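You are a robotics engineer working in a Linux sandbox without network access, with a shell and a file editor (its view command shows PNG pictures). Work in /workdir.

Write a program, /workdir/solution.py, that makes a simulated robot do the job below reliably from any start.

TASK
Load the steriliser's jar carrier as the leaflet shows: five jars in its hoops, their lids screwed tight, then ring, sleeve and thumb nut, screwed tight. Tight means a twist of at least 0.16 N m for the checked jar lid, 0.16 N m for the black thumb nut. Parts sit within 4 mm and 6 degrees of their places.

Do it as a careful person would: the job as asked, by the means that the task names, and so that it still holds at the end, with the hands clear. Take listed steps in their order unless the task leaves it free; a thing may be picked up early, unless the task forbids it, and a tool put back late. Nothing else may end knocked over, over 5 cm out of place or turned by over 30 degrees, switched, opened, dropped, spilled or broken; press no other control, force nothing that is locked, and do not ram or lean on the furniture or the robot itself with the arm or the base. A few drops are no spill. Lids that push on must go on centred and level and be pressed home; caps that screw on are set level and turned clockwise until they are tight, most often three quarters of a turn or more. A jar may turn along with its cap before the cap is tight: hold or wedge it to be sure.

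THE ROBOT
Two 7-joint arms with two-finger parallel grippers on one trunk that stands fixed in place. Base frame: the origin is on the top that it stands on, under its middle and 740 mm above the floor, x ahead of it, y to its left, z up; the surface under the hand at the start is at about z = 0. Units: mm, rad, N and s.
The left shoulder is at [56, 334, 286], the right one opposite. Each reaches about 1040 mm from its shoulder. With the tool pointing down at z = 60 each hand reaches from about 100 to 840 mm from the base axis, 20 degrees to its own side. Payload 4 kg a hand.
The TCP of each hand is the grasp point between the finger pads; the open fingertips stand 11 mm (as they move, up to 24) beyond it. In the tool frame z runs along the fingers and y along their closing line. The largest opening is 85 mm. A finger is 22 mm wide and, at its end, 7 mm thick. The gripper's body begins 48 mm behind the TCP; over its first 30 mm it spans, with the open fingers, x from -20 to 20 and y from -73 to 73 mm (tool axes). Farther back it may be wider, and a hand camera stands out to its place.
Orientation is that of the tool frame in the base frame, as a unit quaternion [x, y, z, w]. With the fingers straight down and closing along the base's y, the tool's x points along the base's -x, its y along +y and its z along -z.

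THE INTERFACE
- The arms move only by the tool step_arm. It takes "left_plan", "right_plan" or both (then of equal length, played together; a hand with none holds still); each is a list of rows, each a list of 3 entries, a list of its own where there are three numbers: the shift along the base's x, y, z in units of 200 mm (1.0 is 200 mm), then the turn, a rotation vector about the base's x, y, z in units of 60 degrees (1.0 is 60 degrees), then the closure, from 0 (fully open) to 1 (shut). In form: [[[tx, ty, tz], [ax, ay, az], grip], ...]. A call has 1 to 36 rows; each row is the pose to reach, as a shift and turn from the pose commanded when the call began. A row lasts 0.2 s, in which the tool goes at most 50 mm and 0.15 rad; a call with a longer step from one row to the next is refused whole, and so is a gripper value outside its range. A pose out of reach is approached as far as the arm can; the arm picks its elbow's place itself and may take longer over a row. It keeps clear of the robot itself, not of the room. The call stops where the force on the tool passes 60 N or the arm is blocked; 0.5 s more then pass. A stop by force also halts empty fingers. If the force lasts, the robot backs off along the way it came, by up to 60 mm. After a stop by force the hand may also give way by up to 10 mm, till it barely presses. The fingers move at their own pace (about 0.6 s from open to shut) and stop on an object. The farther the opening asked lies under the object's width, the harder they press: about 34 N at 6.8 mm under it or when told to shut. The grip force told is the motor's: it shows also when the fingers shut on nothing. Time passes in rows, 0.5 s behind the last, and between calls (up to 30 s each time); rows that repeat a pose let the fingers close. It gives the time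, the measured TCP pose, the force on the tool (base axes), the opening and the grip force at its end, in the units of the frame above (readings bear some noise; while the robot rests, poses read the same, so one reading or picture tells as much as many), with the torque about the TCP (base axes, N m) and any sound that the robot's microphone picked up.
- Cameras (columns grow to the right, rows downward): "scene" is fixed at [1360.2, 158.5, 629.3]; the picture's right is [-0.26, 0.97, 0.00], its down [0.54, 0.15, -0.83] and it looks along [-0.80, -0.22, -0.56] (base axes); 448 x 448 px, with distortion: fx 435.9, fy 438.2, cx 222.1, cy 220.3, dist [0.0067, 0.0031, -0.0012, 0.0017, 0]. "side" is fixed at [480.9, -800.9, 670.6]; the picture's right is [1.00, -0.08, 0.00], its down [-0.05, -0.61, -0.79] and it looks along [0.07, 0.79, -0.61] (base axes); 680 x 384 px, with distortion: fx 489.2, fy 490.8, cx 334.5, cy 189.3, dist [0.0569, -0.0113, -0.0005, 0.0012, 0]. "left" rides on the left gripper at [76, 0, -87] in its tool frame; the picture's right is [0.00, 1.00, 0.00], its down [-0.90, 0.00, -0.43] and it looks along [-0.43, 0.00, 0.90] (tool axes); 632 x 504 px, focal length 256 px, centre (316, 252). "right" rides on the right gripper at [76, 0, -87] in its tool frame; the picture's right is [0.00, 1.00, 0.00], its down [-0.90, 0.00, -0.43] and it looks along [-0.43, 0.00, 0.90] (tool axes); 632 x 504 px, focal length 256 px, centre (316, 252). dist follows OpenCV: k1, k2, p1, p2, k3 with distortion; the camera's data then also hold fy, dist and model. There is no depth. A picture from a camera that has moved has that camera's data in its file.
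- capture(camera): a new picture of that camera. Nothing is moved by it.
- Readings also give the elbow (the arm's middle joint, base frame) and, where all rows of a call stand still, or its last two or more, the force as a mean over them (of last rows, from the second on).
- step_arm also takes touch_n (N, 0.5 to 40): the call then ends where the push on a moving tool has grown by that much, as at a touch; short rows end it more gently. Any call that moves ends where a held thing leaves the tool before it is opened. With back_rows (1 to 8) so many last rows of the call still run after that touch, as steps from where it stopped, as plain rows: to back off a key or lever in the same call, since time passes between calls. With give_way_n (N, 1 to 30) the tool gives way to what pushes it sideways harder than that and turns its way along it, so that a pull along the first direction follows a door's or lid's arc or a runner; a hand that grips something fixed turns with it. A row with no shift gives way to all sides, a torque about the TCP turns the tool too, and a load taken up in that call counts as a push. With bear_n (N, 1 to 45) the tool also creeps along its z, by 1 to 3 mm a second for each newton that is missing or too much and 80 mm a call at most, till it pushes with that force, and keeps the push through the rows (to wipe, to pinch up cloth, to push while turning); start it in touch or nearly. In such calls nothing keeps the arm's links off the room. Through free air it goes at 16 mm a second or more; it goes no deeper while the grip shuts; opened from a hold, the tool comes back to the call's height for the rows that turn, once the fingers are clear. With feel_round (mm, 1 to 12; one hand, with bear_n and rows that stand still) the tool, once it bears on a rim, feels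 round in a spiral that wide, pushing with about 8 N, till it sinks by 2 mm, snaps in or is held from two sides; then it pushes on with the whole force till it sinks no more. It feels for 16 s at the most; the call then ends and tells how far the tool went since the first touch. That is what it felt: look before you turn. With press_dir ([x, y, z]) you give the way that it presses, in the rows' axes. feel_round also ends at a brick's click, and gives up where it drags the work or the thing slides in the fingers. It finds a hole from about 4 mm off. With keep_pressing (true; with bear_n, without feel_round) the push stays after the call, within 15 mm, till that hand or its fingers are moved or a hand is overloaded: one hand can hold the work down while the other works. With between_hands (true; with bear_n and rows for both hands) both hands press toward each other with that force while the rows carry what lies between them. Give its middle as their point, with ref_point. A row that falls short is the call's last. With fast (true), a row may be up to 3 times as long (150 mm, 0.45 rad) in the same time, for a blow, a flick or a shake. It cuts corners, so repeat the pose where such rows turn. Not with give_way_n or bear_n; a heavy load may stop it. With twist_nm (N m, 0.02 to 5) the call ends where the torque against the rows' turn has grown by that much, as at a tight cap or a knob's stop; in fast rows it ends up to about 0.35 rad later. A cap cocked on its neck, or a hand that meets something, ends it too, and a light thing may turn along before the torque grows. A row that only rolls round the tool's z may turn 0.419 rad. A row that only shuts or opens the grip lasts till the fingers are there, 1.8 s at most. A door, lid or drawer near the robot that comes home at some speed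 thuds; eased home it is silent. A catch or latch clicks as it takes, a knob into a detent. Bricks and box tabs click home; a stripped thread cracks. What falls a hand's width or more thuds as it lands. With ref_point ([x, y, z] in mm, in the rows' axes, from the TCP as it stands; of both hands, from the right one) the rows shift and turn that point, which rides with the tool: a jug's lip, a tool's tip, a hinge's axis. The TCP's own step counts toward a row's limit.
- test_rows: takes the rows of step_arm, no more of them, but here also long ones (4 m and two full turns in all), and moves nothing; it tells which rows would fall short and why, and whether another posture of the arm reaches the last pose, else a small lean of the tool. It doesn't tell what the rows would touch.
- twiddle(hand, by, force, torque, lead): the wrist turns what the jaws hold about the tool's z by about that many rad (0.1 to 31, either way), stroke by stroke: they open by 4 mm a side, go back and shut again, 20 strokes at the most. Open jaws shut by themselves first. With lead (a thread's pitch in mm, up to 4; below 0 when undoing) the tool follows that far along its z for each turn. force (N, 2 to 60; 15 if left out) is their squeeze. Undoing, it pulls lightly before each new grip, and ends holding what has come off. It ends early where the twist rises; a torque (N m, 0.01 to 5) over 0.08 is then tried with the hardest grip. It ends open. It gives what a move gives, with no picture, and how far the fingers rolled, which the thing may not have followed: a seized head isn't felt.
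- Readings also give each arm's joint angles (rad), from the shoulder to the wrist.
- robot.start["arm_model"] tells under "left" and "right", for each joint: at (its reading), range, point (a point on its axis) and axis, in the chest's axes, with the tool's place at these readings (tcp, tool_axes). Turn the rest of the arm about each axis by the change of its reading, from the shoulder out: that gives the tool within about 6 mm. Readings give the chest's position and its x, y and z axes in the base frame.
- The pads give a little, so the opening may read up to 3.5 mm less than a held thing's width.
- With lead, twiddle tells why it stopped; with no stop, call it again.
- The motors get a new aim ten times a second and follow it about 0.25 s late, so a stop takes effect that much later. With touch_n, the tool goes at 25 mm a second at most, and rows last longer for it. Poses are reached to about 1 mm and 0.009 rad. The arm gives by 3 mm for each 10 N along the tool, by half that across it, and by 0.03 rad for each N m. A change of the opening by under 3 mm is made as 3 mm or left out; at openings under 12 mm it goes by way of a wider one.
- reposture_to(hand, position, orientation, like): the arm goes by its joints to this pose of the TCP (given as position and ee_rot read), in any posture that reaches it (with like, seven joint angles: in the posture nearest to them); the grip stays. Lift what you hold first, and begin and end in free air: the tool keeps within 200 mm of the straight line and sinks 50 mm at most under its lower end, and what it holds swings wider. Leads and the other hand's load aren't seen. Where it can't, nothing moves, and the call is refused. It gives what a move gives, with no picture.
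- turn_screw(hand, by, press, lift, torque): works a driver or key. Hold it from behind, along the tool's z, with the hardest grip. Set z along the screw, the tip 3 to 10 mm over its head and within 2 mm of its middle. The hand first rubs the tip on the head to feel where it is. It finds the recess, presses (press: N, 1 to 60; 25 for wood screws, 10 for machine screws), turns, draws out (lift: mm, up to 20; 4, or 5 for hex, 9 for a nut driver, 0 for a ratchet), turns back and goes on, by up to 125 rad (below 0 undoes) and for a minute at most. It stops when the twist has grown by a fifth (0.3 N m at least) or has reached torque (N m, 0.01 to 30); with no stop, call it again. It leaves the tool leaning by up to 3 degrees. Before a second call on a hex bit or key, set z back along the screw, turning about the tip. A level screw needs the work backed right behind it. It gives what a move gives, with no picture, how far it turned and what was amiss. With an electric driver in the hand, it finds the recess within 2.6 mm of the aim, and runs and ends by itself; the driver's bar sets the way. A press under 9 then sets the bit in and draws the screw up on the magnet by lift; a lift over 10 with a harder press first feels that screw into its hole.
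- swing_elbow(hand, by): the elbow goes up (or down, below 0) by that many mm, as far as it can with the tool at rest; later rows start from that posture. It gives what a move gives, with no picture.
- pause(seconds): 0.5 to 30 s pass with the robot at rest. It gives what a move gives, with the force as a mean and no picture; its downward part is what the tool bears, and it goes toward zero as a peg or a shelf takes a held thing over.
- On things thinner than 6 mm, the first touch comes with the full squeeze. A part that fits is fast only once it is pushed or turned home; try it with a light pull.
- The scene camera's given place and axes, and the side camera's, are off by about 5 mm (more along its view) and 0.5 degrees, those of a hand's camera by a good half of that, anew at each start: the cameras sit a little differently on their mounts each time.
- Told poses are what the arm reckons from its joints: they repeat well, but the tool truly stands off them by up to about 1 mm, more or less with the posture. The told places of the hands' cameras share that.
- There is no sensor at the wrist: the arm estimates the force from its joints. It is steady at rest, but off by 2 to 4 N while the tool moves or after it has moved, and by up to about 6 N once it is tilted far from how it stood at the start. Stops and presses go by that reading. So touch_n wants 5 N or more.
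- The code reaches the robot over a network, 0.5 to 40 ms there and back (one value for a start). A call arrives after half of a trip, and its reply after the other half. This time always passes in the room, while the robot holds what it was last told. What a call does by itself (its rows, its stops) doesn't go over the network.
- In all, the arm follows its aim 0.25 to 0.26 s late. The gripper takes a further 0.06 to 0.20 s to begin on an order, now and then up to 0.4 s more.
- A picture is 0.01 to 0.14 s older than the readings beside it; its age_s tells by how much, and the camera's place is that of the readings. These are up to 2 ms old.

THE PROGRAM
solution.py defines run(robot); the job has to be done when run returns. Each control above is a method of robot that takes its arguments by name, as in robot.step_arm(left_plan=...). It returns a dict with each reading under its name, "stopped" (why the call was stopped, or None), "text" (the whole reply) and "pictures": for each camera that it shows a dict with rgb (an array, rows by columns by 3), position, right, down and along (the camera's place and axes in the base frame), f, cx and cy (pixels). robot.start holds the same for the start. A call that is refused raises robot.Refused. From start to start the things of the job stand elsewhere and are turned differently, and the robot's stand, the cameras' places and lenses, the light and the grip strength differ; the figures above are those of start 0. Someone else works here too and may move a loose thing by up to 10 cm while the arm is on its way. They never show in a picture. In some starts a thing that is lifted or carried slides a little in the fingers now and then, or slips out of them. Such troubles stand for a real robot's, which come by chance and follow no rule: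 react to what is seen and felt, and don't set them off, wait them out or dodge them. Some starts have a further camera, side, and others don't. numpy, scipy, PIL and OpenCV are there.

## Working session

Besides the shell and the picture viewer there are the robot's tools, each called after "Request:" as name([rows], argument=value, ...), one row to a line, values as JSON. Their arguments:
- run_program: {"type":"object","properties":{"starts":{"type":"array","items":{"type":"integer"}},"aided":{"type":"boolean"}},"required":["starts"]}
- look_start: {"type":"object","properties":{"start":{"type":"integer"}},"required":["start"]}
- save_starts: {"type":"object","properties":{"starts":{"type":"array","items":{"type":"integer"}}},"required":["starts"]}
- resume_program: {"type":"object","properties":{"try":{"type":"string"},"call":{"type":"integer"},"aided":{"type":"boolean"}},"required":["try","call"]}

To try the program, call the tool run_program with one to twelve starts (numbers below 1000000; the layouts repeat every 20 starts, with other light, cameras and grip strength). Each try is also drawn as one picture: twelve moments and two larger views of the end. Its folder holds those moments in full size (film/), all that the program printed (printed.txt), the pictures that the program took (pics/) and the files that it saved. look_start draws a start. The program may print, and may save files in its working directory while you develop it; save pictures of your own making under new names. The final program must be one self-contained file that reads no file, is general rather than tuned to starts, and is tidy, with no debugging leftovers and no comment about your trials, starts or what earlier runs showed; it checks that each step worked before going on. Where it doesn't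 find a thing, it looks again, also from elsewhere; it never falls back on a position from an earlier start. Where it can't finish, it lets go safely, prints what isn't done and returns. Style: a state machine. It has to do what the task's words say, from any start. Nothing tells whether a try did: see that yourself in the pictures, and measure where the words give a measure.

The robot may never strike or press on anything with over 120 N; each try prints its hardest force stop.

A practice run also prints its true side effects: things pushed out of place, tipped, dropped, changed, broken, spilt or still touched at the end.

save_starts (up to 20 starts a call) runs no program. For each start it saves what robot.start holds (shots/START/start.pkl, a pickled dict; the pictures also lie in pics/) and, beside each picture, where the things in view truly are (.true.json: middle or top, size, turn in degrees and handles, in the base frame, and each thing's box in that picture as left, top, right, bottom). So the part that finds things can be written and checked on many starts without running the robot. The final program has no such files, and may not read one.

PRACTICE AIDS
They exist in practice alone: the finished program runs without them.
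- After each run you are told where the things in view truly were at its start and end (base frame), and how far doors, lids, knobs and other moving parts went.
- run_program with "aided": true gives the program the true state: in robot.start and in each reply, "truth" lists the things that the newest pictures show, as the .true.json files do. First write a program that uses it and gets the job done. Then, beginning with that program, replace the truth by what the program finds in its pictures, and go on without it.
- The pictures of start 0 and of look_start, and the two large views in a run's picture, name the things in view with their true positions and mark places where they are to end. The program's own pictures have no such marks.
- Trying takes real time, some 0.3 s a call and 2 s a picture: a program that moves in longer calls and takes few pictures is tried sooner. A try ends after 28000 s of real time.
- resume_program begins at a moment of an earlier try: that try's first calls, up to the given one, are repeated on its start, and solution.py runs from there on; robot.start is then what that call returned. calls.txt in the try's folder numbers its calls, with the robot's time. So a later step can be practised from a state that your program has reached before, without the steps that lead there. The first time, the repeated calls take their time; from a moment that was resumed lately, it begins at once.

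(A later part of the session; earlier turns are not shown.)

Request:
run_program(starts=[20,22,23,24,25,26,27,28,29], aided=true)

```text
start 20: the program ran to its end; ended at 168 s after 87 calls; force stops 0; side effects: none; picture: runs/022_start20/film.png
truly, at the start (base frame, mm): jar carrier middle [463.0, -10.0, 92.0], turned 45.0 degrees; small rillettes jar middle [308.0, -126.0, 45.0], turned 91.0 degrees; small rillettes jar middle [258.0, -248.0, 45.0], turned -28.0 degrees; small rillettes jar middle [488.0, -219.0, 45.0], turned 45.0 degrees; small rillettes jar middle [329.0, -309.0, 45.0], turned -168.0 degrees; small rillettes jar middle [357.0, -207.0, 45.0], turned 15.0 degrees; clamping ring middle [567.0, 197.0, 23.0], turned 42.0 degrees; wooden sleeve middle [865.0, 90.0, 20.0], turned 64.0 degrees; checked jar lid middle [555.0, -159.0, 17.0], turned 45.0 degrees; checked jar lid middle [631.0, -111.0, 17.0], turned -144.0 degrees; checked jar lid middle [685.0, 77.0, 17.0], turned -48.0 degrees; checked jar lid middle [761.0, -11.0, 15.0], turned -89.0 degrees; checked jar lid middle [787.0, 316.0, 5.0], turned -33.0 degrees; black thumb nut middle [705.0, 252.0, 11.0], turned -80.0 degrees; leaflet middle [275.0, 186.0, 133.0], turned 42.0 degrees; jar board middle [488.0, -35.0, 13.0], turned 45.0 degrees
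truly, at the end (base frame, mm): jar carrier middle [463.0, -10.0, 92.0], turned 45.0 degrees; small rillettes jar middle [308.0, -126.0, 45.0], turned 91.0 degrees; small rillettes jar middle [258.0, -248.0, 45.0], turned -28.0 degrees; small rillettes jar middle [488.0, -219.0, 45.0], turned 45.0 degrees; small rillettes jar middle [329.0, -309.0, 45.0], turned -168.0 degrees; small rillettes jar middle [357.0, -207.0, 45.0], turned 15.0 degrees; clamping ring middle [567.0, 197.0, 23.0], turned 42.0 degrees; wooden sleeve middle [865.0, 90.0, 20.0], turned 64.0 degrees; checked jar lid middle [555.0, -159.0, 17.0], turned 45.0 degrees; checked jar lid middle [631.0, -111.0, 17.0], turned -144.0 degrees; checked jar lid middle [685.0, 77.0, 17.0], turned -48.0 degrees; checked jar lid middle [761.0, -11.0, 15.0], turned -89.0 degrees; checked jar lid middle [787.0, 316.0, 5.0], turned -33.0 degrees; black thumb nut middle [705.0, 252.0, 11.0], turned -80.0 degrees; cheese mill middle [178.0, 723.0, 245.0], turned -135.0 degrees; nutcracker lever middle [324.0, 829.0, 286.0], turned to 0.0 degrees (shut 0.0, open 77.0)
truly, parts that move: nutcracker lever turns from 0 (shut) to 77 (open) degrees: 0 at the start, 0 to 0 on the way, 0 at the end

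start 22: the program ran to its end; ended at 170 s after 89 calls; force stops 0; side effects: none; picture: runs/022_start22/film.png
truly, at the start (base frame, mm): jar carrier middle [497.0, -46.0, 92.0], turned 91.0 degrees; small rillettes jar middle [501.0, -232.0, 45.0], turned -100.0 degrees; small rillettes jar middle [698.0, -251.0, 45.0], turned -104.0 degrees; small rillettes jar middle [687.0, -343.0, 45.0], turned -146.0 degrees; small rillettes jar middle [541.0, -355.0, 45.0], turned -153.0 degrees; small rillettes jar middle [672.0, -166.0, 45.0], turned -97.0 degrees; clamping ring middle [527.0, 161.0, 23.0], turned 91.0 degrees; wooden sleeve middle [451.0, 264.0, 32.0], turned -75.0 degrees; checked jar lid middle [650.0, -72.0, 17.0], turned -16.0 degrees; checked jar lid middle [665.0, 3.0, 17.0], turned 91.0 degrees; checked jar lid middle [664.0, 88.0, 17.0], turned 91.0 degrees; checked jar lid middle [662.0, 173.0, 17.0], turned 91.0 degrees; checked jar lid middle [685.0, 346.0, 5.0], turned 111.0 degrees; black thumb nut middle [614.0, 359.0, 9.0], turned 176.0 degrees; leaflet middle [211.0, 17.0, 133.0], turned 82.0 degrees; jar board middle [532.0, -45.0, 13.0], turned 91.0 degrees
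truly, at the end (base frame, mm): jar carrier middle [497.0, -46.0, 92.0], turned 91.0 degrees; small rillettes jar middle [501.0, -232.0, 45.0], turned -100.0 degrees; small rillettes jar middle [698.0, -251.0, 45.0], turned -104.0 degrees; small rillettes jar middle [687.0, -343.0, 45.0], turned -146.0 degrees; small rillettes jar middle [541.0, -355.0, 45.0], turned -153.0 degrees; small rillettes jar middle [672.0, -166.0, 45.0], turned -97.0 degrees; clamping ring middle [527.0, 161.0, 23.0], turned 91.0 degrees; wooden sleeve middle [451.0, 264.0, 32.0], turned -75.0 degrees; checked jar lid middle [650.0, -72.0, 17.0], turned -16.0 degrees; checked jar lid middle [665.0, 3.0, 17.0], turned 91.0 degrees; checked jar lid middle [664.0, 88.0, 17.0], turned 91.0 degrees; checked jar lid middle [662.0, 173.0, 17.0], turned 91.0 degrees; checked jar lid middle [685.0, 346.0, 5.0], turned 111.0 degrees; black thumb nut middle [614.0, 359.0, 9.0], turned 176.0 degrees

start 23: the program ran to its end; ended at 165 s after 87 calls; force stops 0; side effects: none; picture: runs/022_start23/film.png
truly, at the start (base frame, mm): jar carrier middle [502.0, 23.0, 92.0], turned 44.0 degrees; small rillettes jar middle [412.0, -325.0, 45.0], turned -163.0 degrees; small rillettes jar middle [456.0, -231.0, 45.0], turned 47.0 degrees; small rillettes jar middle [524.0, -186.0, 45.0], turned 44.0 degrees; small rillettes jar middle [339.0, -238.0, 45.0], turned 98.0 degrees; small rillettes jar middle [408.0, -130.0, 45.0], turned -45.0 degrees; clamping ring middle [640.0, 185.0, 23.0], turned 40.0 degrees; wooden sleeve middle [731.0, 328.0, 20.0], turned 69.0 degrees; checked jar lid middle [592.0, -127.0, 17.0], turned 44.0 degrees; checked jar lid middle [678.0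, -84.0, 17.0], turned -43.0 degrees; checked jar lid middle [714.0, -9.0, 17.0], turned 44.0 degrees; checked jar lid middle [751.0, 75.0, 17.0], turned -10.0 degrees; checked jar lid middle [827.0, 137.0, 17.0], turned 77.0 degrees; black thumb nut middle [857.0, 235.0, 9.0], turned 121.0 degrees; leaflet middle [324.0, 233.0, 133.0], turned 40.0 degrees; jar board middle [527.0, -2.0, 13.0], turned 44.0 degrees
truly, at the end (base frame, mm): jar carrier middle [502.0, 23.0, 92.0], turned 44.0 degrees; small rillettes jar middle [412.0, -325.0, 45.0], turned -163.0 degrees; small rillettes jar middle [456.0, -231.0, 45.0], turned 47.0 degrees; small rillettes jar middle [524.0, -186.0, 45.0], turned 44.0 degrees; small rillettes jar middle [339.0, -238.0, 45.0], turned 98.0 degrees; small rillettes jar middle [408.0, -130.0, 45.0], turned -45.0 degrees; clamping ring middle [640.0, 185.0, 23.0], turned 40.0 degrees; wooden sleeve middle [731.0, 328.0, 20.0], turned 69.0 degrees; checked jar lid middle [592.0, -127.0, 17.0], turned 44.0 degrees; checked jar lid middle [678.0, -84.0, 17.0], turned -43.0 degrees; checked jar lid middle [714.0, -9.0, 17.0], turned 44.0 degrees; checked jar lid middle [751.0, 75.0, 17.0], turned -10.0 degrees; checked jar lid middle [827.0, 137.0, 17.0], turned 77.0 degrees; black thumb nut middle [857.0, 235.0, 9.0], turned 121.0 degrees; cheese mill presser middle [230.0, 760.0, 352.0], slid to -0.0 (shut 0.0, open 38.0); cheese mill lid middle [215.0, 775.0, 383.0], turned to -0.0 degrees (shut 0.0, open 100.0)
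truly, parts that move: cheese mill crank turns from 0 (shut) to 360 (open) degrees: -0 at the start, -0 to -0 on the way, -0 at the end; cheese mill presser slides from 0 (shut) to 38 (open) mm: -0 at the start, -0 to -0 on the way, -0 at the end; cheese mill lid turns from 0 (shut) to 100 (open) degrees: -0 at the start, -0 to -0 on the way, -0 at the end

start 24: the program ran to its end; ended at 165 s after 87 calls; force stops 0; side effects: none; picture: runs/022_start24/film.png
truly, at the start (base frame, mm): jar carrier middle [463.0, -10.0, 92.0], turned 45.0 degrees; small rillettes jar middle [331.0, -325.0, 45.0], turned 69.0 degrees; small rillettes jar middle [413.0, -284.0, 45.0], turned -54.0 degrees; small rillettes jar middle [489.0, -201.0, 45.0], turned 34.0 degrees; small rillettes jar middle [274.0, -228.0, 45.0], turned -51.0 degrees; small rillettes jar middle [281.0, -128.0, 45.0], turned 136.0 degrees; clamping ring middle [633.0, 110.0, 23.0], turned 45.0 degrees; wooden sleeve middle [779.0, 207.0, 20.0], turned 64.0 degrees; checked jar lid middle [555.0, -159.0, 17.0], turned 45.0 degrees; checked jar lid middle [615.0, -99.0, 17.0], turned 45.0 degrees; checked jar lid middle [681.0, -65.0, 17.0], turned -122.0 degrees; checked jar lid middle [752.0, 9.0, 17.0], turned -33.0 degrees; checked jar lid middle [680.0, 308.0, 5.0], turned 138.0 degrees; black thumb nut middle [795.0, 96.0, 21.0], turned 130.0 degrees; leaflet middle [242.0, 193.0, 133.0], turned 44.0 degrees; jar board middle [488.0, -35.0, 13.0], turned 45.0 degrees
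truly, at the end (base frame, mm): jar carrier middle [463.0, -10.0, 92.0], turned 45.0 degrees; small rillettes jar middle [331.0, -325.0, 45.0], turned 69.0 degrees; small rillettes jar middle [413.0, -284.0, 45.0], turned -54.0 degrees; small rillettes jar middle [489.0, -201.0, 45.0], turned 34.0 degrees; small rillettes jar middle [274.0, -228.0, 45.0], turned -51.0 degrees; small rillettes jar middle [281.0, -128.0, 45.0], turned 136.0 degrees; clamping ring middle [633.0, 110.0, 23.0], turned 45.0 degrees; wooden sleeve middle [779.0, 207.0, 20.0], turned 64.0 degrees; checked jar lid middle [555.0, -159.0, 17.0], turned 45.0 degrees; checked jar lid middle [615.0, -99.0, 17.0], turned 45.0 degrees; checked jar lid middle [681.0, -65.0, 17.0], turned -122.0 degrees; checked jar lid middle [752.0, 9.0, 17.0], turned -33.0 degrees; checked jar lid middle [680.0, 308.0, 5.0], turned 138.0 degrees; black thumb nut middle [795.0, 96.0, 21.0], turned 130.0 degrees; cheese mill presser middle [194.0, 725.0, 352.0], slid to -0.0 (shut 0.0, open 38.0); cheese mill lid middle [179.0, 740.0, 383.0], turned to -0.0 degrees (shut 0.0, open 100.0)
truly, parts that move: cheese mill presser slides from 0 (shut) to 38 (open) mm: -0 at the start, -0 to -0 on the way, -0 at the end; cheese mill lid turns from 0 (shut) to 100 (open) degrees: -0 at the start, -0 to -0 on the way, -0 at the end

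start 25: the program ran to its end; ended at 178 s after 88 calls; force stops 0; side effects: none; picture: runs/022_start25/film.png
truly, at the start (base frame, mm): jar carrier middle [431.0, -47.0, 92.0], turned 46.0 degrees; small rillettes jar middle [314.0, -392.0, 45.0], turned 50.0 degrees; small rillettes jar middle [398.0, -316.0, 45.0], turned 46.0 degrees; small rillettes jar middle [356.0, -232.0, 45.0], turned 24.0 degrees; small rillettes jar middle [253.0, -162.0, 45.0], turned -73.0 degrees; small rillettes jar middle [246.0, -332.0, 45.0], turned 107.0 degrees; clamping ring middle [600.0, 75.0, 23.0], turned 46.0 degrees; wooden sleeve middle [677.0, 218.0, 20.0], turned 78.0 degrees; checked jar lid middle [554.0, -203.0, 17.0], turned 125.0 degrees; checked jar lid middle [584.0, -134.0, 17.0], turned 46.0 degrees; checked jar lid middle [643.0, -73.0, 17.0], turned 46.0 degrees; checked jar lid middle [703.0, -13.0, 17.0], turned 46.0 degrees; checked jar lid middle [762.0, 48.0, 17.0], turned 46.0 degrees; black thumb nut middle [819.0, 110.0, 9.0], turned 12.0 degrees; leaflet middle [247.0, 192.0, 133.0], turned 52.0 degrees; jar board middle [456.0, -72.0, 13.0], turned 46.0 degrees
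truly, at the end (base frame, mm): jar carrier middle [377.0, -72.0, 92.0], turned 45.0 degrees; small rillettes jar middle [314.0, -392.0, 45.0], turned 50.0 degrees; small rillettes jar middle [398.0, -316.0, 45.0], turned 46.0 degrees; small rillettes jar middle [356.0, -232.0, 45.0], turned 24.0 degrees; small rillettes jar middle [253.0, -162.0, 45.0], turned -73.0 degrees; small rillettes jar middle [246.0, -332.0, 45.0], turned 107.0 degrees; clamping ring middle [600.0, 75.0, 23.0], turned 46.0 degrees; wooden sleeve middle [677.0, 218.0, 20.0], turned 78.0 degrees; checked jar lid middle [554.0, -203.0, 17.0], turned 125.0 degrees; checked jar lid middle [584.0, -134.0, 17.0], turned 46.0 degrees; checked jar lid middle [643.0, -73.0, 17.0], turned 46.0 degrees; checked jar lid middle [703.0, -13.0, 17.0], turned 46.0 degrees; checked jar lid middle [762.0, 48.0, 17.0], turned 46.0 degrees; black thumb nut middle [819.0, 110.0, 9.0], turned 12.0 degrees; cheese mill middle [143.0, 688.0, 245.0], turned -135.0 degrees; cheese dish middle [81.0, 626.0, 140.0], turned -135.0 degrees

start 26: the program ran to its end; ended at 168 s after 92 calls; force stops 0; side effects: none; picture: runs/022_start26/film.png
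truly, at the start (base frame, mm): jar carrier middle [485.0, -130.0, 92.0], turned 90.0 degrees; small rillettes jar middle [676.0, -428.0, 45.0], turned -108.0 degrees; small rillettes jar middle [650.0, -345.0, 45.0], turned 90.0 degrees; small rillettes jar middle [650.0, -260.0, 45.0], turned 90.0 degrees; small rillettes jar middle [571.0, -453.0, 45.0], turned 121.0 degrees; small rillettes jar middle [565.0, -305.0, 45.0], turned 90.0 degrees; clamping ring middle [505.0, 102.0, 23.0], turned 92.0 degrees; wooden sleeve middle [669.0, 261.0, 20.0], turned -5.0 degrees; checked jar lid middle [669.0, -187.0, 17.0], turned 9.0 degrees; checked jar lid middle [480.0, -310.0, 17.0], turned 21.0 degrees; checked jar lid middle [655.0, 0.0, 17.0], turned 90.0 degrees; checked jar lid middle [655.0, 85.0, 17.0], turned 90.0 degrees; checked jar lid middle [562.0, 231.0, 13.0], turned -179.0 degrees; black thumb nut middle [492.0, 247.0, 9.0], turned -13.0 degrees; jar board middle [520.0, -130.0, 13.0], turned 90.0 degrees; leaflet middle [185.0, -43.0, 133.0], turned 94.0 degrees
truly, at the end (base frame, mm): jar carrier middle [485.0, -130.0, 92.0], turned 90.0 degrees; small rillettes jar middle [676.0, -428.0, 45.0], turned -108.0 degrees; small rillettes jar middle [650.0, -345.0, 45.0], turned 90.0 degrees; small rillettes jar middle [650.0, -260.0, 45.0], turned 90.0 degrees; small rillettes jar middle [571.0, -453.0, 45.0], turned 121.0 degrees; small rillettes jar middle [565.0, -305.0, 45.0], turned 90.0 degrees; clamping ring middle [505.0, 102.0, 23.0], turned 92.0 degrees; wooden sleeve middle [669.0, 261.0, 20.0], turned -5.0 degrees; checked jar lid middle [669.0, -187.0, 17.0], turned 9.0 degrees; checked jar lid middle [480.0, -310.0, 17.0], turned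 21.0 degrees; checked jar lid middle [655.0, 0.0, 17.0], turned 90.0 degrees; checked jar lid middle [655.0, 85.0, 17.0], turned 90.0 degrees; checked jar lid middle [562.0, 231.0, 13.0], turned -179.0 degrees; black thumb nut middle [492.0, 247.0, 9.0], turned -13.0 degrees

start 27: the program ran to its end; ended at 170 s after 86 calls; force stops 0; side effects: none; picture: runs/022_start27/film.png
truly, at the start (base frame, mm): jar carrier middle [463.0, -10.0, 92.0], turned 45.0 degrees; small rillettes jar middle [343.0, -364.0, 45.0], turned 73.0 degrees; small rillettes jar middle [267.0, -211.0, 45.0], turned 147.0 degrees; small rillettes jar middle [505.0, -215.0, 45.0], turned -145.0 degrees; small rillettes jar middle [312.0, -135.0, 45.0], turned -13.0 degrees; small rillettes jar middle [412.0, -249.0, 45.0], turned -69.0 degrees; clamping ring middle [633.0, 110.0, 23.0], turned 45.0 degrees; wooden sleeve middle [761.0, 223.0, 20.0], turned -63.0 degrees; checked jar lid middle [555.0, -159.0, 17.0], turned 45.0 degrees; checked jar lid middle [615.0, -99.0, 17.0], turned 45.0 degrees; checked jar lid middle [675.0, -39.0, 17.0], turned 45.0 degrees; checked jar lid middle [528.0, 168.0, 17.0], turned -132.0 degrees; checked jar lid middle [668.0, 248.0, 17.0], turned -156.0 degrees; black thumb nut middle [813.0, 169.0, 9.0], turned 6.0 degrees; leaflet middle [266.0, 196.0, 133.0], turned 44.0 degrees; jar board middle [488.0, -35.0, 13.0], turned 45.0 degrees
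truly, at the end (base frame, mm): jar carrier middle [463.0, -10.0, 92.0], turned 45.0 degrees; small rillettes jar middle [343.0, -364.0, 45.0], turned 73.0 degrees; small rillettes jar middle [267.0, -211.0, 45.0], turned 147.0 degrees; small rillettes jar middle [505.0, -215.0, 45.0], turned -145.0 degrees; small rillettes jar middle [312.0, -135.0, 45.0], turned -13.0 degrees; small rillettes jar middle [412.0, -249.0, 45.0], turned -69.0 degrees; clamping ring middle [633.0, 110.0, 23.0], turned 45.0 degrees; wooden sleeve middle [761.0, 223.0, 20.0], turned -63.0 degrees; checked jar lid middle [555.0, -159.0, 17.0], turned 45.0 degrees; checked jar lid middle [615.0, -99.0, 17.0], turned 45.0 degrees; checked jar lid middle [675.0, -39.0, 17.0], turned 45.0 degrees; checked jar lid middle [528.0, 168.0, 17.0], turned -132.0 degrees; checked jar lid middle [668.0, 248.0, 17.0], turned -156.0 degrees; black thumb nut middle [813.0, 169.0, 9.0], turned 6.0 degrees; cheese mill middle [178.0, 723.0, 245.0], turned -135.0 degrees; nutcracker lever middle [324.0, 829.0, 286.0], turned to 0.0 degrees (shut 0.0, open 77.0)
truly, parts that move: nutcracker lever turns from 0 (shut) to 77 (open) degrees: 0 at the start, 0 to 0 on the way, 0 at the end

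start 28: the program ran to its end; ended at 196 s after 86 calls; force stops 0; side effects: none; picture: runs/022_start28/film.png
truly, at the start (base frame, mm): jar carrier middle [463.0, -10.0, 92.0], turned 45.0 degrees; small rillettes jar middle [245.0, -208.0, 45.0], turned 86.0 degrees; small rillettes jar middle [287.0, -395.0, 27.0], turned -49.0 degrees; small rillettes jar middle [526.0, -233.0, 45.0], turned -131.0 degrees; small rillettes jar middle [270.0, -303.0, 45.0], turned -120.0 degrees; small rillettes jar middle [397.0, -229.0, 45.0], turned -108.0 degrees; clamping ring middle [633.0, 110.0, 23.0], turned 45.0 degrees; wooden sleeve middle [764.0, 256.0, 20.0], turned 96.0 degrees; checked jar lid middle [319.0, -112.0, 17.0], turned -50.0 degrees; checked jar lid middle [615.0, -99.0, 17.0], turned 45.0 degrees; checked jar lid middle [698.0, -50.0, 17.0], turned 36.0 degrees; checked jar lid middle [792.0, 58.0, 17.0], turned -144.0 degrees; checked jar lid middle [821.0, 143.0, 13.0], turned 65.0 degrees; black thumb nut middle [686.0, 245.0, 21.0], turned -14.0 degrees; leaflet middle [323.0, 213.0, 133.0], turned 45.0 degrees; jar board middle [488.0, -35.0, 13.0], turned 45.0 degrees
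truly, at the end (base frame, mm): jar carrier middle [463.0, -10.0, 92.0], turned 45.0 degrees; small rillettes jar middle [245.0, -208.0, 45.0], turned 86.0 degrees; small rillettes jar middle [287.0, -395.0, 27.0], turned -49.0 degrees; small rillettes jar middle [526.0, -233.0, 45.0], turned -131.0 degrees; small rillettes jar middle [270.0, -303.0, 45.0], turned -120.0 degrees; small rillettes jar middle [397.0, -229.0, 45.0], turned -108.0 degrees; clamping ring middle [633.0, 110.0, 23.0], turned 45.0 degrees; wooden sleeve middle [764.0, 256.0, 20.0], turned 96.0 degrees; checked jar lid middle [319.0, -112.0, 17.0], turned -50.0 degrees; checked jar lid middle [615.0, -99.0, 17.0], turned 45.0 degrees; checked jar lid middle [698.0, -50.0, 17.0], turned 36.0 degrees; checked jar lid middle [792.0, 58.0, 17.0], turned -144.0 degrees; checked jar lid middle [821.0, 143.0, 13.0], turned 65.0 degrees; black thumb nut middle [686.0, 245.0, 21.0], turned -14.0 degrees; cheese dish middle [116.0, 661.0, 140.0], turned -135.0 degrees; spinner lid middle [-76.0, 556.0, 243.0], turned to -0.0 degrees (shut 0.0, open 95.0)
truly, parts that move: spinner lid turns from 0 (shut) to 95 (open) degrees: -0 at the start, -0 to -0 on the way, -0 at the end

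start 29: the program ran to its end; ended at 166 s after 87 calls; force stops 0; side effects: none; picture: runs/022_start29/film.png
truly, at the start (base frame, mm): jar carrier middle [506.0, -103.0, 92.0], turned 135.0 degrees; small rillettes jar middle [602.0, -262.0, 45.0], turned 121.0 degrees; small rillettes jar middle [735.0, -173.0, 45.0], turned 48.0 degrees; small rillettes jar middle [796.0, -119.0, 45.0], turned 42.0 degrees; small rillettes jar middle [770.0, -285.0, 45.0], turned -99.0 degrees; small rillettes jar middle [837.0, -195.0, 45.0], turned 89.0 degrees; clamping ring middle [305.0, 64.0, 23.0], turned -131.0 degrees; wooden sleeve middle [250.0, 166.0, 20.0], turned -157.0 degrees; checked jar lid middle [654.0, -11.0, 17.0], turned 135.0 degrees; checked jar lid middle [617.0, 64.0, 17.0], turned 126.0 degrees; checked jar lid middle [567.0, 136.0, 15.0], turned 163.0 degrees; checked jar lid middle [474.0, 170.0, 17.0], turned 135.0 degrees; checked jar lid middle [414.0, 230.0, 17.0], turned 135.0 degrees; black thumb nut middle [354.0, 289.0, 9.0], turned 57.0 degrees; leaflet middle [281.0, -245.0, 133.0], turned 135.0 degrees; jar board middle [530.0, -78.0, 13.0], turned 135.0 degrees
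truly, at the end (base frame, mm): jar carrier middle [506.0, -103.0, 92.0], turned 135.0 degrees; small rillettes jar middle [602.0, -262.0, 45.0], turned 121.0 degrees; small rillettes jar middle [735.0, -173.0, 45.0], turned 48.0 degrees; small rillettes jar middle [796.0, -119.0, 45.0], turned 42.0 degrees; small rillettes jar middle [770.0, -285.0, 45.0], turned -99.0 degrees; small rillettes jar middle [837.0, -195.0, 45.0], turned 89.0 degrees; clamping ring middle [305.0, 64.0, 23.0], turned -131.0 degrees; wooden sleeve middle [250.0, 166.0, 20.0], turned -157.0 degrees; checked jar lid middle [654.0, -11.0, 17.0], turned 135.0 degrees; checked jar lid middle [617.0, 64.0, 17.0], turned 126.0 degrees; checked jar lid middle [567.0, 136.0, 15.0], turned 163.0 degrees; checked jar lid middle [474.0, 170.0, 17.0], turned 135.0 degrees; checked jar lid middle [414.0, 230.0, 17.0], turned 135.0 degrees; black thumb nut middle [354.0, 289.0, 9.0], turned 57.0 degrees; spinner crank middle [-26.0, -674.0, 282.0], turned to -0.0 degrees (shut 0.0, open 360.0); spinner lid middle [-62.0, -641.0, 243.0], turned to -0.0 degrees (shut 0.0, open 95.0)
truly, parts that move: spinner crank turns from 0 (shut) to 360 (open) degrees: -0 at the start, -0 to -0 on the way, -0 at the end; spinner lid turns from 0 (shut) to 95 (open) degrees: -0 at the start, -0 to -0 on the way, -0 at the end
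```

Request:
run_program(starts=[30,31,32,33,34,35,36,37,39], aided=true)

```text
start 30: the program ran to its end; ended at 178 s after 90 calls; force stops 0; side effects: none; picture: runs/023_start30/film.png
truly, at the start (base frame, mm): jar carrier middle [463.0, -10.0, 92.0], turned 45.0 degrees; small rillettes jar middle [394.0, -362.0, 45.0], turned 107.0 degrees; small rillettes jar middle [359.0, -269.0, 45.0], turned 112.0 degrees; small rillettes jar middle [214.0, -329.0, 27.0], turned -44.0 degrees; small rillettes jar middle [294.0, -138.0, 45.0], turned -79.0 degrees; small rillettes jar middle [514.0, -225.0, 45.0], turned 141.0 degrees; clamping ring middle [611.0, 148.0, 23.0], turned -48.0 degrees; wooden sleeve middle [753.0, 236.0, 9.0], turned -46.0 degrees; checked jar lid middle [555.0, -159.0, 17.0], turned 45.0 degrees; checked jar lid middle [615.0, -99.0, 17.0], turned 45.0 degrees; checked jar lid middle [712.0, -62.0, 15.0], turned -47.0 degrees; checked jar lid middle [762.0, 28.0, 17.0], turned 178.0 degrees; checked jar lid middle [839.0, 246.0, 5.0], turned 90.0 degrees; black thumb nut middle [675.0, 261.0, 21.0], turned 63.0 degrees; leaflet middle [286.0, 215.0, 133.0], turned 46.0 degrees; jar board middle [488.0, -35.0, 13.0], turned 45.0 degrees
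truly, at the end (base frame, mm): jar carrier middle [463.0, -10.0, 92.0], turned 45.0 degrees; small rillettes jar middle [394.0, -362.0, 45.0], turned 107.0 degrees; small rillettes jar middle [359.0, -269.0, 45.0], turned 112.0 degrees; small rillettes jar middle [214.0, -329.0, 27.0], turned -44.0 degrees; small rillettes jar middle [294.0, -138.0, 45.0], turned -79.0 degrees; small rillettes jar middle [514.0, -225.0, 45.0], turned 141.0 degrees; clamping ring middle [611.0, 148.0, 23.0], turned -48.0 degrees; wooden sleeve middle [753.0, 236.0, 9.0], turned -46.0 degrees; checked jar lid middle [555.0, -159.0, 17.0], turned 45.0 degrees; checked jar lid middle [615.0, -99.0, 17.0], turned 45.0 degrees; checked jar lid middle [712.0, -62.0, 15.0], turned -47.0 degrees; checked jar lid middle [762.0, 28.0, 17.0], turned 178.0 degrees; checked jar lid middle [839.0, 246.0, 5.0], turned 90.0 degrees; black thumb nut middle [675.0, 261.0, 21.0], turned 63.0 degrees; cheese mill presser middle [194.0, 725.0, 352.0], slid to -0.0 (shut 0.0, open 38.0); cheese mill lid middle [179.0, 740.0, 383.0], turned to -0.0 degrees (shut 0.0, open 100.0)
truly, parts that move: cheese mill presser slides from 0 (shut) to 38 (open) mm: -0 at the start, -0 to -0 on the way, -0 at the end; cheese mill lid turns from 0 (shut) to 100 (open) degrees: -0 at the start, -0 to -0 on the way, -0 at the end

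start 31: the program ran to its end; ended at 192 s after 88 calls; force stops 0; side effects: none; picture: runs/023_start31/film.png
truly, at the start (base frame, mm): jar carrier middle [463.0, -10.0, 92.0], turned 45.0 degrees; small rillettes jar middle [318.0, -216.0, 45.0], turned 142.0 degrees; small rillettes jar middle [250.0, -264.0, 45.0], turned 92.0 degrees; small rillettes jar middle [488.0, -219.0, 45.0], turned 45.0 degrees; small rillettes jar middle [291.0, -131.0, 45.0], turned 130.0 degrees; small rillettes jar middle [410.0, -294.0, 45.0], turned 120.0 degrees; clamping ring middle [633.0, 110.0, 23.0], turned 45.0 degrees; wooden sleeve middle [745.0, 246.0, 20.0], turned 137.0 degrees; checked jar lid middle [555.0, -159.0, 17.0], turned 45.0 degrees; checked jar lid middle [615.0, -99.0, 17.0], turned 45.0 degrees; checked jar lid middle [736.0, -42.0, 14.0], turned 147.0 degrees; checked jar lid middle [780.0, 32.0, 17.0], turned 135.0 degrees; checked jar lid middle [716.0, 315.0, 5.0], turned 135.0 degrees; black thumb nut middle [817.0, 140.0, 11.0], turned 85.0 degrees; leaflet middle [252.0, 195.0, 133.0], turned 43.0 degrees; jar board middle [488.0, -35.0, 13.0], turned 45.0 degrees
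truly, at the end (base frame, mm): jar carrier middle [463.0, -10.0, 92.0], turned 45.0 degrees; small rillettes jar middle [318.0, -216.0, 45.0], turned 142.0 degrees; small rillettes jar middle [250.0, -264.0, 45.0], turned 92.0 degrees; small rillettes jar middle [488.0, -219.0, 45.0], turned 45.0 degrees; small rillettes jar middle [291.0, -131.0, 45.0], turned 130.0 degrees; small rillettes jar middle [410.0, -294.0, 45.0], turned 120.0 degrees; clamping ring middle [633.0, 110.0, 23.0], turned 45.0 degrees; wooden sleeve middle [745.0, 246.0, 20.0], turned 137.0 degrees; checked jar lid middle [555.0, -159.0, 17.0], turned 45.0 degrees; checked jar lid middle [615.0, -99.0, 17.0], turned 45.0 degrees; checked jar lid middle [736.0, -42.0, 14.0], turned 147.0 degrees; checked jar lid middle [780.0, 32.0, 17.0], turned 135.0 degrees; checked jar lid middle [716.0, 315.0, 5.0], turned 135.0 degrees; black thumb nut middle [817.0, 140.0, 11.0], turned 85.0 degrees; cheese mill presser middle [194.0, 725.0, 352.0], slid to -0.0 (shut 0.0, open 38.0); cheese mill lid middle [179.0, 740.0, 383.0], turned to -0.0 degrees (shut 0.0, open 100.0)
truly, parts that move: cheese mill presser slides from 0 (shut) to 38 (open) mm: -0 at the start, -0 to -0 on the way, -0 at the end; cheese mill lid turns from 0 (shut) to 100 (open) degrees: -0 at the start, -0 to -0 on the way, -0 at the end

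start 32: the program ran to its end; ended at 165 s after 90 calls; force stops 0; side effects: none; picture: runs/023_start32/film.png
truly, at the start (base frame, mm): jar carrier middle [485.0, -130.0, 92.0], turned 90.0 degrees; small rillettes jar middle [580.0, -457.0, 45.0], turned 60.0 degrees; small rillettes jar middle [650.0, -345.0, 45.0], turned 90.0 degrees; small rillettes jar middle [678.0, -254.0, 45.0], turned 85.0 degrees; small rillettes jar middle [478.0, -415.0, 45.0], turned -53.0 degrees; small rillettes jar middle [528.0, -314.0, 45.0], turned 91.0 degrees; clamping ring middle [450.0, 139.0, 23.0], turned 84.0 degrees; wooden sleeve middle [609.0, 236.0, 20.0], turned 75.0 degrees; checked jar lid middle [672.0, -170.0, 17.0], turned -66.0 degrees; checked jar lid middle [697.0, -75.0, 15.0], turned 7.0 degrees; checked jar lid middle [655.0, 0.0, 17.0], turned 90.0 degrees; checked jar lid middle [622.0, 94.0, 17.0], turned 77.0 degrees; checked jar lid middle [612.0, 301.0, 5.0], turned -134.0 degrees; black thumb nut middle [682.0, 197.0, 21.0], turned -17.0 degrees; jar board middle [520.0, -130.0, 13.0], turned 90.0 degrees; leaflet middle [208.0, -2.0, 133.0], turned 96.0 degrees
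truly, at the end (base frame, mm): jar carrier middle [485.0, -130.0, 92.0], turned 90.0 degrees; small rillettes jar middle [580.0, -457.0, 45.0], turned 60.0 degrees; small rillettes jar middle [650.0, -345.0, 45.0], turned 90.0 degrees; small rillettes jar middle [678.0, -254.0, 45.0], turned 85.0 degrees; small rillettes jar middle [478.0, -415.0, 45.0], turned -53.0 degrees; small rillettes jar middle [528.0, -314.0, 45.0], turned 91.0 degrees; clamping ring middle [450.0, 139.0, 23.0], turned 84.0 degrees; wooden sleeve middle [609.0, 236.0, 20.0], turned 75.0 degrees; checked jar lid middle [672.0, -170.0, 17.0], turned -66.0 degrees; checked jar lid middle [697.0, -75.0, 15.0], turned 7.0 degrees; checked jar lid middle [655.0, 0.0, 17.0], turned 90.0 degrees; checked jar lid middle [622.0, 94.0, 17.0], turned 77.0 degrees; checked jar lid middle [612.0, 301.0, 5.0], turned -134.0 degrees; black thumb nut middle [682.0, 197.0, 21.0], turned -17.0 degrees

start 33: the program ran to its end; ended at 165 s after 88 calls; force stops 0; side effects: none; picture: runs/023_start33/film.png
truly, at the start (base frame, mm): jar carrier middle [485.0, -30.0, 92.0], turned 90.0 degrees; small rillettes jar middle [614.0, -341.0, 45.0], turned 112.0 degrees; small rillettes jar middle [649.0, -230.0, 45.0], turned -90.0 degrees; small rillettes jar middle [566.0, -198.0, 45.0], turned -126.0 degrees; small rillettes jar middle [513.0, -299.0, 45.0], turned -41.0 degrees; small rillettes jar middle [468.0, -202.0, 45.0], turned -148.0 degrees; clamping ring middle [520.0, 176.0, 23.0], turned 90.0 degrees; wooden sleeve middle [548.0, 306.0, 32.0], turned -169.0 degrees; checked jar lid middle [698.0, -143.0, 15.0], turned 155.0 degrees; checked jar lid middle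 [679.0, 23.0, 17.0], turned -133.0 degrees; checked jar lid middle [655.0, 100.0, 17.0], turned 90.0 degrees; checked jar lid middle [655.0, 185.0, 17.0], turned 90.0 degrees; checked jar lid middle [678.0, 265.0, 17.0], turned 87.0 degrees; black thumb nut middle [450.0, 298.0, 21.0], turned -174.0 degrees; jar board middle [520.0, -30.0, 13.0], turned 90.0 degrees; leaflet middle [190.0, 10.0, 133.0], turned 93.0 degrees
truly, at the end (base frame, mm): jar carrier middle [485.0, -30.0, 92.0], turned 90.0 degrees; small rillettes jar middle [614.0, -341.0, 45.0], turned 112.0 degrees; small rillettes jar middle [649.0, -230.0, 45.0], turned -90.0 degrees; small rillettes jar middle [566.0, -198.0, 45.0], turned -126.0 degrees; small rillettes jar middle [513.0, -299.0, 45.0], turned -41.0 degrees; small rillettes jar middle [468.0, -202.0, 45.0], turned -148.0 degrees; clamping ring middle [520.0, 176.0, 23.0], turned 90.0 degrees; wooden sleeve middle [548.0, 306.0, 32.0], turned -169.0 degrees; checked jar lid middle [698.0, -143.0, 15.0], turned 155.0 degrees; checked jar lid middle [679.0, 23.0, 17.0], turned -133.0 degrees; checked jar lid middle [655.0, 100.0, 17.0], turned 90.0 degrees; checked jar lid middle [655.0, 185.0, 17.0], turned 90.0 degrees; checked jar lid middle [678.0, 265.0, 17.0], turned 87.0 degrees; black thumb nut middle [450.0, 298.0, 21.0], turned -174.0 degrees

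start 34: the program ran to its end; ended at 175 s after 89 calls; force stops 0; side effects: none; picture: runs/023_start34/film.png
truly, at the start (base frame, mm): jar carrier middle [463.0, -10.0, 92.0], turned 45.0 degrees; small rillettes jar middle [290.0, -154.0, 45.0], turned -124.0 degrees; small rillettes jar middle [316.0, -313.0, 45.0], turned 142.0 degrees; small rillettes jar middle [354.0, -384.0, 45.0], turned -47.0 degrees; small rillettes jar middle [267.0, -258.0, 45.0], turned -125.0 degrees; small rillettes jar middle [356.0, -107.0, 45.0], turned 45.0 degrees; clamping ring middle [633.0, 110.0, 23.0], turned 45.0 degrees; wooden sleeve middle [771.0, 194.0, 20.0], turned 40.0 degrees; checked jar lid middle [555.0, -159.0, 17.0], turned 45.0 degrees; checked jar lid middle [615.0, -99.0, 17.0], turned 45.0 degrees; checked jar lid middle [692.0, -65.0, 17.0], turned 126.0 degrees; checked jar lid middle [735.0, 22.0, 17.0], turned 45.0 degrees; checked jar lid middle [695.0, 321.0, 5.0], turned -134.0 degrees; black thumb nut middle [842.0, 188.0, 9.0], turned -166.0 degrees; leaflet middle [259.0, 225.0, 133.0], turned 53.0 degrees; jar board middle [488.0, -35.0, 13.0], turned 45.0 degrees
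truly, at the end (base frame, mm): jar carrier middle [463.0, -10.0, 92.0], turned 45.0 degrees; small rillettes jar middle [290.0, -154.0, 45.0], turned -124.0 degrees; small rillettes jar middle [316.0, -313.0, 45.0], turned 142.0 degrees; small rillettes jar middle [354.0, -384.0, 45.0], turned -47.0 degrees; small rillettes jar middle [267.0, -258.0, 45.0], turned -125.0 degrees; small rillettes jar middle [356.0, -107.0, 45.0], turned 45.0 degrees; clamping ring middle [633.0, 110.0, 23.0], turned 45.0 degrees; wooden sleeve middle [771.0, 194.0, 20.0], turned 40.0 degrees; checked jar lid middle [555.0, -159.0, 17.0], turned 45.0 degrees; checked jar lid middle [615.0, -99.0, 17.0], turned 45.0 degrees; checked jar lid middle [692.0, -65.0, 17.0], turned 126.0 degrees; checked jar lid middle [735.0, 22.0, 17.0], turned 45.0 degrees; checked jar lid middle [695.0, 321.0, 5.0], turned -134.0 degrees; black thumb nut middle [842.0, 188.0, 9.0], turned -166.0 degrees; leaflet middle [259.0, 225.0, 133.0], turned 53.0 degrees

start 35: the program ran to its end; ended at 163 s after 89 calls; force stops 0; side effects: none; picture: runs/023_start35/film.png
truly, at the start (base frame, mm): jar carrier middle [487.0, -123.0, 92.0], turned 90.0 degrees; small rillettes jar middle [590.0, -361.0, 45.0], turned 91.0 degrees; small rillettes jar middle [677.0, -294.0, 45.0], turned -117.0 degrees; small rillettes jar middle [552.0, -287.0, 45.0], turned -173.0 degrees; small rillettes jar middle [461.0, -337.0, 45.0], turned -103.0 degrees; small rillettes jar middle [489.0, -424.0, 45.0], turned 16.0 degrees; clamping ring middle [521.0, 83.0, 23.0], turned 90.0 degrees; wooden sleeve middle [693.0, 254.0, 20.0], turned -131.0 degrees; checked jar lid middle [695.0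, -149.0, 17.0], turned 78.0 degrees; checked jar lid middle [695.0, -44.0, 16.0], turned 135.0 degrees; checked jar lid middle [396.0, 91.0, 17.0], turned 18.0 degrees; checked jar lid middle [660.0, 77.0, 17.0], turned 94.0 degrees; checked jar lid middle [461.0, 281.0, 5.0], turned -173.0 degrees; black thumb nut middle [614.0, 202.0, 21.0], turned -167.0 degrees; jar board middle [522.0, -123.0, 13.0], turned 90.0 degrees; leaflet middle [221.0, -43.0, 133.0], turned 89.0 degrees
truly, at the end (base frame, mm): jar carrier middle [487.0, -123.0, 92.0], turned 90.0 degrees; small rillettes jar middle [590.0, -361.0, 45.0], turned 91.0 degrees; small rillettes jar middle [677.0, -294.0, 45.0], turned -117.0 degrees; small rillettes jar middle [552.0, -287.0, 45.0], turned -173.0 degrees; small rillettes jar middle [461.0, -337.0, 45.0], turned -103.0 degrees; small rillettes jar middle [489.0, -424.0, 45.0], turned 16.0 degrees; clamping ring middle [521.0, 83.0, 23.0], turned 90.0 degrees; wooden sleeve middle [693.0, 254.0, 20.0], turned -131.0 degrees; checked jar lid middle [695.0, -149.0, 17.0], turned 78.0 degrees; checked jar lid middle [695.0, -44.0, 16.0], turned 135.0 degrees; checked jar lid middle [396.0, 91.0, 17.0], turned 18.0 degrees; checked jar lid middle [660.0, 77.0, 17.0], turned 94.0 degrees; checked jar lid middle [461.0, 281.0, 5.0], turned -173.0 degrees; black thumb nut middle [614.0, 202.0, 21.0], turned -167.0 degrees

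start 36: the program ran to its end; ended at 168 s after 87 calls; force stops 0; side effects: none; picture: runs/023_start36/film.png
truly, at the start (base frame, mm): jar carrier middle [463.0, -10.0, 92.0], turned 45.0 degrees; small rillettes jar middle [258.0, -370.0, 27.0], turned -41.0 degrees; small rillettes jar middle [469.0, -290.0, 45.0], turned -46.0 degrees; small rillettes jar middle [318.0, -108.0, 45.0], turned -95.0 degrees; small rillettes jar middle [297.0, -212.0, 45.0], turned -152.0 degrees; small rillettes jar middle [395.0, -159.0, 45.0], turned 35.0 degrees; clamping ring middle [598.0, 223.0, 23.0], turned 141.0 degrees; wooden sleeve middle [798.0, 179.0, 20.0], turned 109.0 degrees; checked jar lid middle [555.0, -159.0, 17.0], turned 45.0 degrees; checked jar lid middle [583.0, -92.0, 17.0], turned 135.0 degrees; checked jar lid middle [691.0, 108.0, 17.0], turned 34.0 degrees; checked jar lid middle [735.0, 22.0, 17.0], turned 45.0 degrees; checked jar lid middle [756.0, 303.0, 5.0], turned -94.0 degrees; black thumb nut middle [823.0, 84.0, 21.0], turned 73.0 degrees; jar board middle [488.0, -35.0, 13.0], turned 45.0 degrees; leaflet middle [293.0, 232.0, 133.0], turned 45.0 degrees
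truly, at the end (base frame, mm): jar carrier middle [463.0, -10.0, 92.0], turned 45.0 degrees; small rillettes jar middle [258.0, -370.0, 27.0], turned -41.0 degrees; small rillettes jar middle [469.0, -290.0, 45.0], turned -46.0 degrees; small rillettes jar middle [232.0, -134.0, 45.0], turned -95.0 degrees; small rillettes jar middle [297.0, -212.0, 45.0], turned -152.0 degrees; small rillettes jar middle [395.0, -159.0, 45.0], turned 35.0 degrees; clamping ring middle [598.0, 223.0, 23.0], turned 141.0 degrees; wooden sleeve middle [798.0, 179.0, 20.0], turned 109.0 degrees; checked jar lid middle [555.0, -159.0, 17.0], turned 45.0 degrees; checked jar lid middle [583.0, -92.0, 17.0], turned 135.0 degrees; checked jar lid middle [691.0, 108.0, 17.0], turned 34.0 degrees; checked jar lid middle [735.0, 22.0, 17.0], turned 45.0 degrees; checked jar lid middle [756.0, 303.0, 5.0], turned -94.0 degrees; black thumb nut middle [823.0, 84.0, 21.0], turned 73.0 degrees; cheese mill crank middle [178.0, 733.0, 280.0], turned to -0.0 degrees (shut 0.0, open 360.0); cheese mill middle [178.0, 723.0, 245.0], turned -135.0 degrees
truly, parts that move: cheese mill crank turns from 0 (shut) to 360 (open) degrees: -0 at the start, -0 to -0 on the way, -0 at the end

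start 37: the program ran to its end; ended at 175 s after 88 calls; force stops 0; side effects: none; picture: runs/023_start37/film.png
truly, at the start (base frame, mm): jar carrier middle [522.0, 23.0, 92.0], turned -137.0 degrees; small rillettes jar middle [310.0, -120.0, 45.0], turned -105.0 degrees; small rillettes jar middle [457.0, -298.0, 45.0], turned 53.0 degrees; small rillettes jar middle [523.0, -184.0, 45.0], turned 45.0 degrees; small rillettes jar middle [304.0, -349.0, 27.0], turned 136.0 degrees; small rillettes jar middle [397.0, -177.0, 45.0], turned -147.0 degrees; clamping ring middle [669.0, 146.0, 23.0], turned 45.0 degrees; wooden sleeve middle [800.0, 253.0, 20.0], turned -41.0 degrees; checked jar lid middle [590.0, -124.0, 17.0], turned 45.0 degrees; checked jar lid middle [656.0, -76.0, 17.0], turned 126.0 degrees; checked jar lid middle [716.0, -20.0, 17.0], turned 75.0 degrees; checked jar lid middle [771.0, 57.0, 17.0], turned 45.0 degrees; checked jar lid middle [871.0, 224.0, 5.0], turned 154.0 degrees; black thumb nut middle [739.0, 306.0, 9.0], turned 167.0 degrees; leaflet middle [253.0, 207.0, 133.0], turned 58.0 degrees; jar board middle [523.0, 0.0, 13.0], turned 45.0 degrees
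truly, at the end (base frame, mm): jar carrier middle [522.0, 23.0, 92.0], turned -137.0 degrees; small rillettes jar middle [310.0, -120.0, 45.0], turned -105.0 degrees; small rillettes jar middle [457.0, -298.0, 45.0], turned 53.0 degrees; small rillettes jar middle [478.0, -232.0, 45.0], turned 46.0 degrees; small rillettes jar middle [304.0, -349.0, 27.0], turned 136.0 degrees; small rillettes jar middle [397.0, -177.0, 45.0], turned -147.0 degrees; clamping ring middle [669.0, 146.0, 23.0], turned 45.0 degrees; wooden sleeve middle [800.0, 253.0, 20.0], turned -41.0 degrees; checked jar lid middle [590.0, -124.0, 17.0], turned 45.0 degrees; checked jar lid middle [656.0, -76.0, 17.0], turned 126.0 degrees; checked jar lid middle [716.0, -20.0, 17.0], turned 75.0 degrees; checked jar lid middle [771.0, 57.0, 17.0], turned 45.0 degrees; checked jar lid middle [871.0, 224.0, 5.0], turned 154.0 degrees; black thumb nut middle [739.0, 306.0, 9.0], turned 167.0 degrees; cheese mill presser middle [229.0, 760.0, 352.0], slid to -0.0 (shut 0.0, open 38.0); cheese mill lid middle [214.0, 775.0, 383.0], turned to -0.0 degrees (shut 0.0, open 100.0)
truly, parts that move: cheese mill presser slides from 0 (shut) to 38 (open) mm: -0 at the start, -0 to -0 on the way, -0 at the end; cheese mill lid turns from 0 (shut) to 100 (open) degrees: -0 at the start, -0 to -0 on the way, -0 at the end

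start 39: the program ran to its end; ended at 168 s after 87 calls; force stops 0; side effects: none; picture: runs/023_start39/film.png
truly, at the start (base frame, mm): jar carrier middle [463.0, -10.0, 92.0], turned 45.0 degrees; small rillettes jar middle [299.0, -326.0, 45.0], turned 14.0 degrees; small rillettes jar middle [442.0, -298.0, 45.0], turned -69.0 degrees; small rillettes jar middle [488.0, -219.0, 45.0], turned 45.0 degrees; small rillettes jar middle [296.0, -202.0, 45.0], turned 39.0 degrees; small rillettes jar middle [330.0, -88.0, 45.0], turned -122.0 degrees; clamping ring middle [564.0, 186.0, 23.0], turned 123.0 degrees; wooden sleeve middle [805.0, 211.0, 20.0], turned -27.0 degrees; checked jar lid middle [555.0, -159.0, 17.0], turned 45.0 degrees; checked jar lid middle [615.0, -99.0, 17.0], turned 45.0 degrees; checked jar lid middle [700.0, -74.0, 15.0], turned -12.0 degrees; checked jar lid middle [670.0, 26.0, 17.0], turned -166.0 degrees; checked jar lid middle [854.0, 88.0, 12.0], turned -162.0 degrees; black thumb nut middle [745.0, 248.0, 9.0], turned 113.0 degrees; leaflet middle [250.0, 206.0, 133.0], turned 35.0 degrees; jar board middle [488.0, -35.0, 13.0], turned 45.0 degrees
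truly, at the end (base frame, mm): jar carrier middle [463.0, -10.0, 92.0], turned 45.0 degrees; small rillettes jar middle [299.0, -326.0, 45.0], turned 14.0 degrees; small rillettes jar middle [442.0, -298.0, 45.0], turned -69.0 degrees; small rillettes jar middle [488.0, -219.0, 45.0], turned 45.0 degrees; small rillettes jar middle [296.0, -202.0, 45.0], turned 39.0 degrees; small rillettes jar middle [330.0, -88.0, 45.0], turned -122.0 degrees; clamping ring middle [564.0, 186.0, 23.0], turned 123.0 degrees; wooden sleeve middle [805.0, 211.0, 20.0], turned -27.0 degrees; checked jar lid middle [555.0, -159.0, 17.0], turned 45.0 degrees; checked jar lid middle [615.0, -99.0, 17.0], turned 45.0 degrees; checked jar lid middle [700.0, -74.0, 15.0], turned -12.0 degrees; checked jar lid middle [670.0, 26.0, 17.0], turned -166.0 degrees; checked jar lid middle [854.0, 88.0, 12.0], turned -162.0 degrees; black thumb nut middle [745.0, 248.0, 9.0], turned 113.0 degrees; cheese mill crank middle [178.0, 733.0, 280.0], turned to -0.0 degrees (shut 0.0, open 360.0); cheese mill middle [178.0, 723.0, 245.0], turned -135.0 degrees
truly, parts that move: nutcracker lever turns from 0 (shut) to 77 (open) degrees: 0 at the start, 0 to 0 on the way, 0 at the end; cheese mill crank turns from 0 (shut) to 360 (open) degrees: -0 at the start, -0 to -0 on the way, -0 at the end
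```

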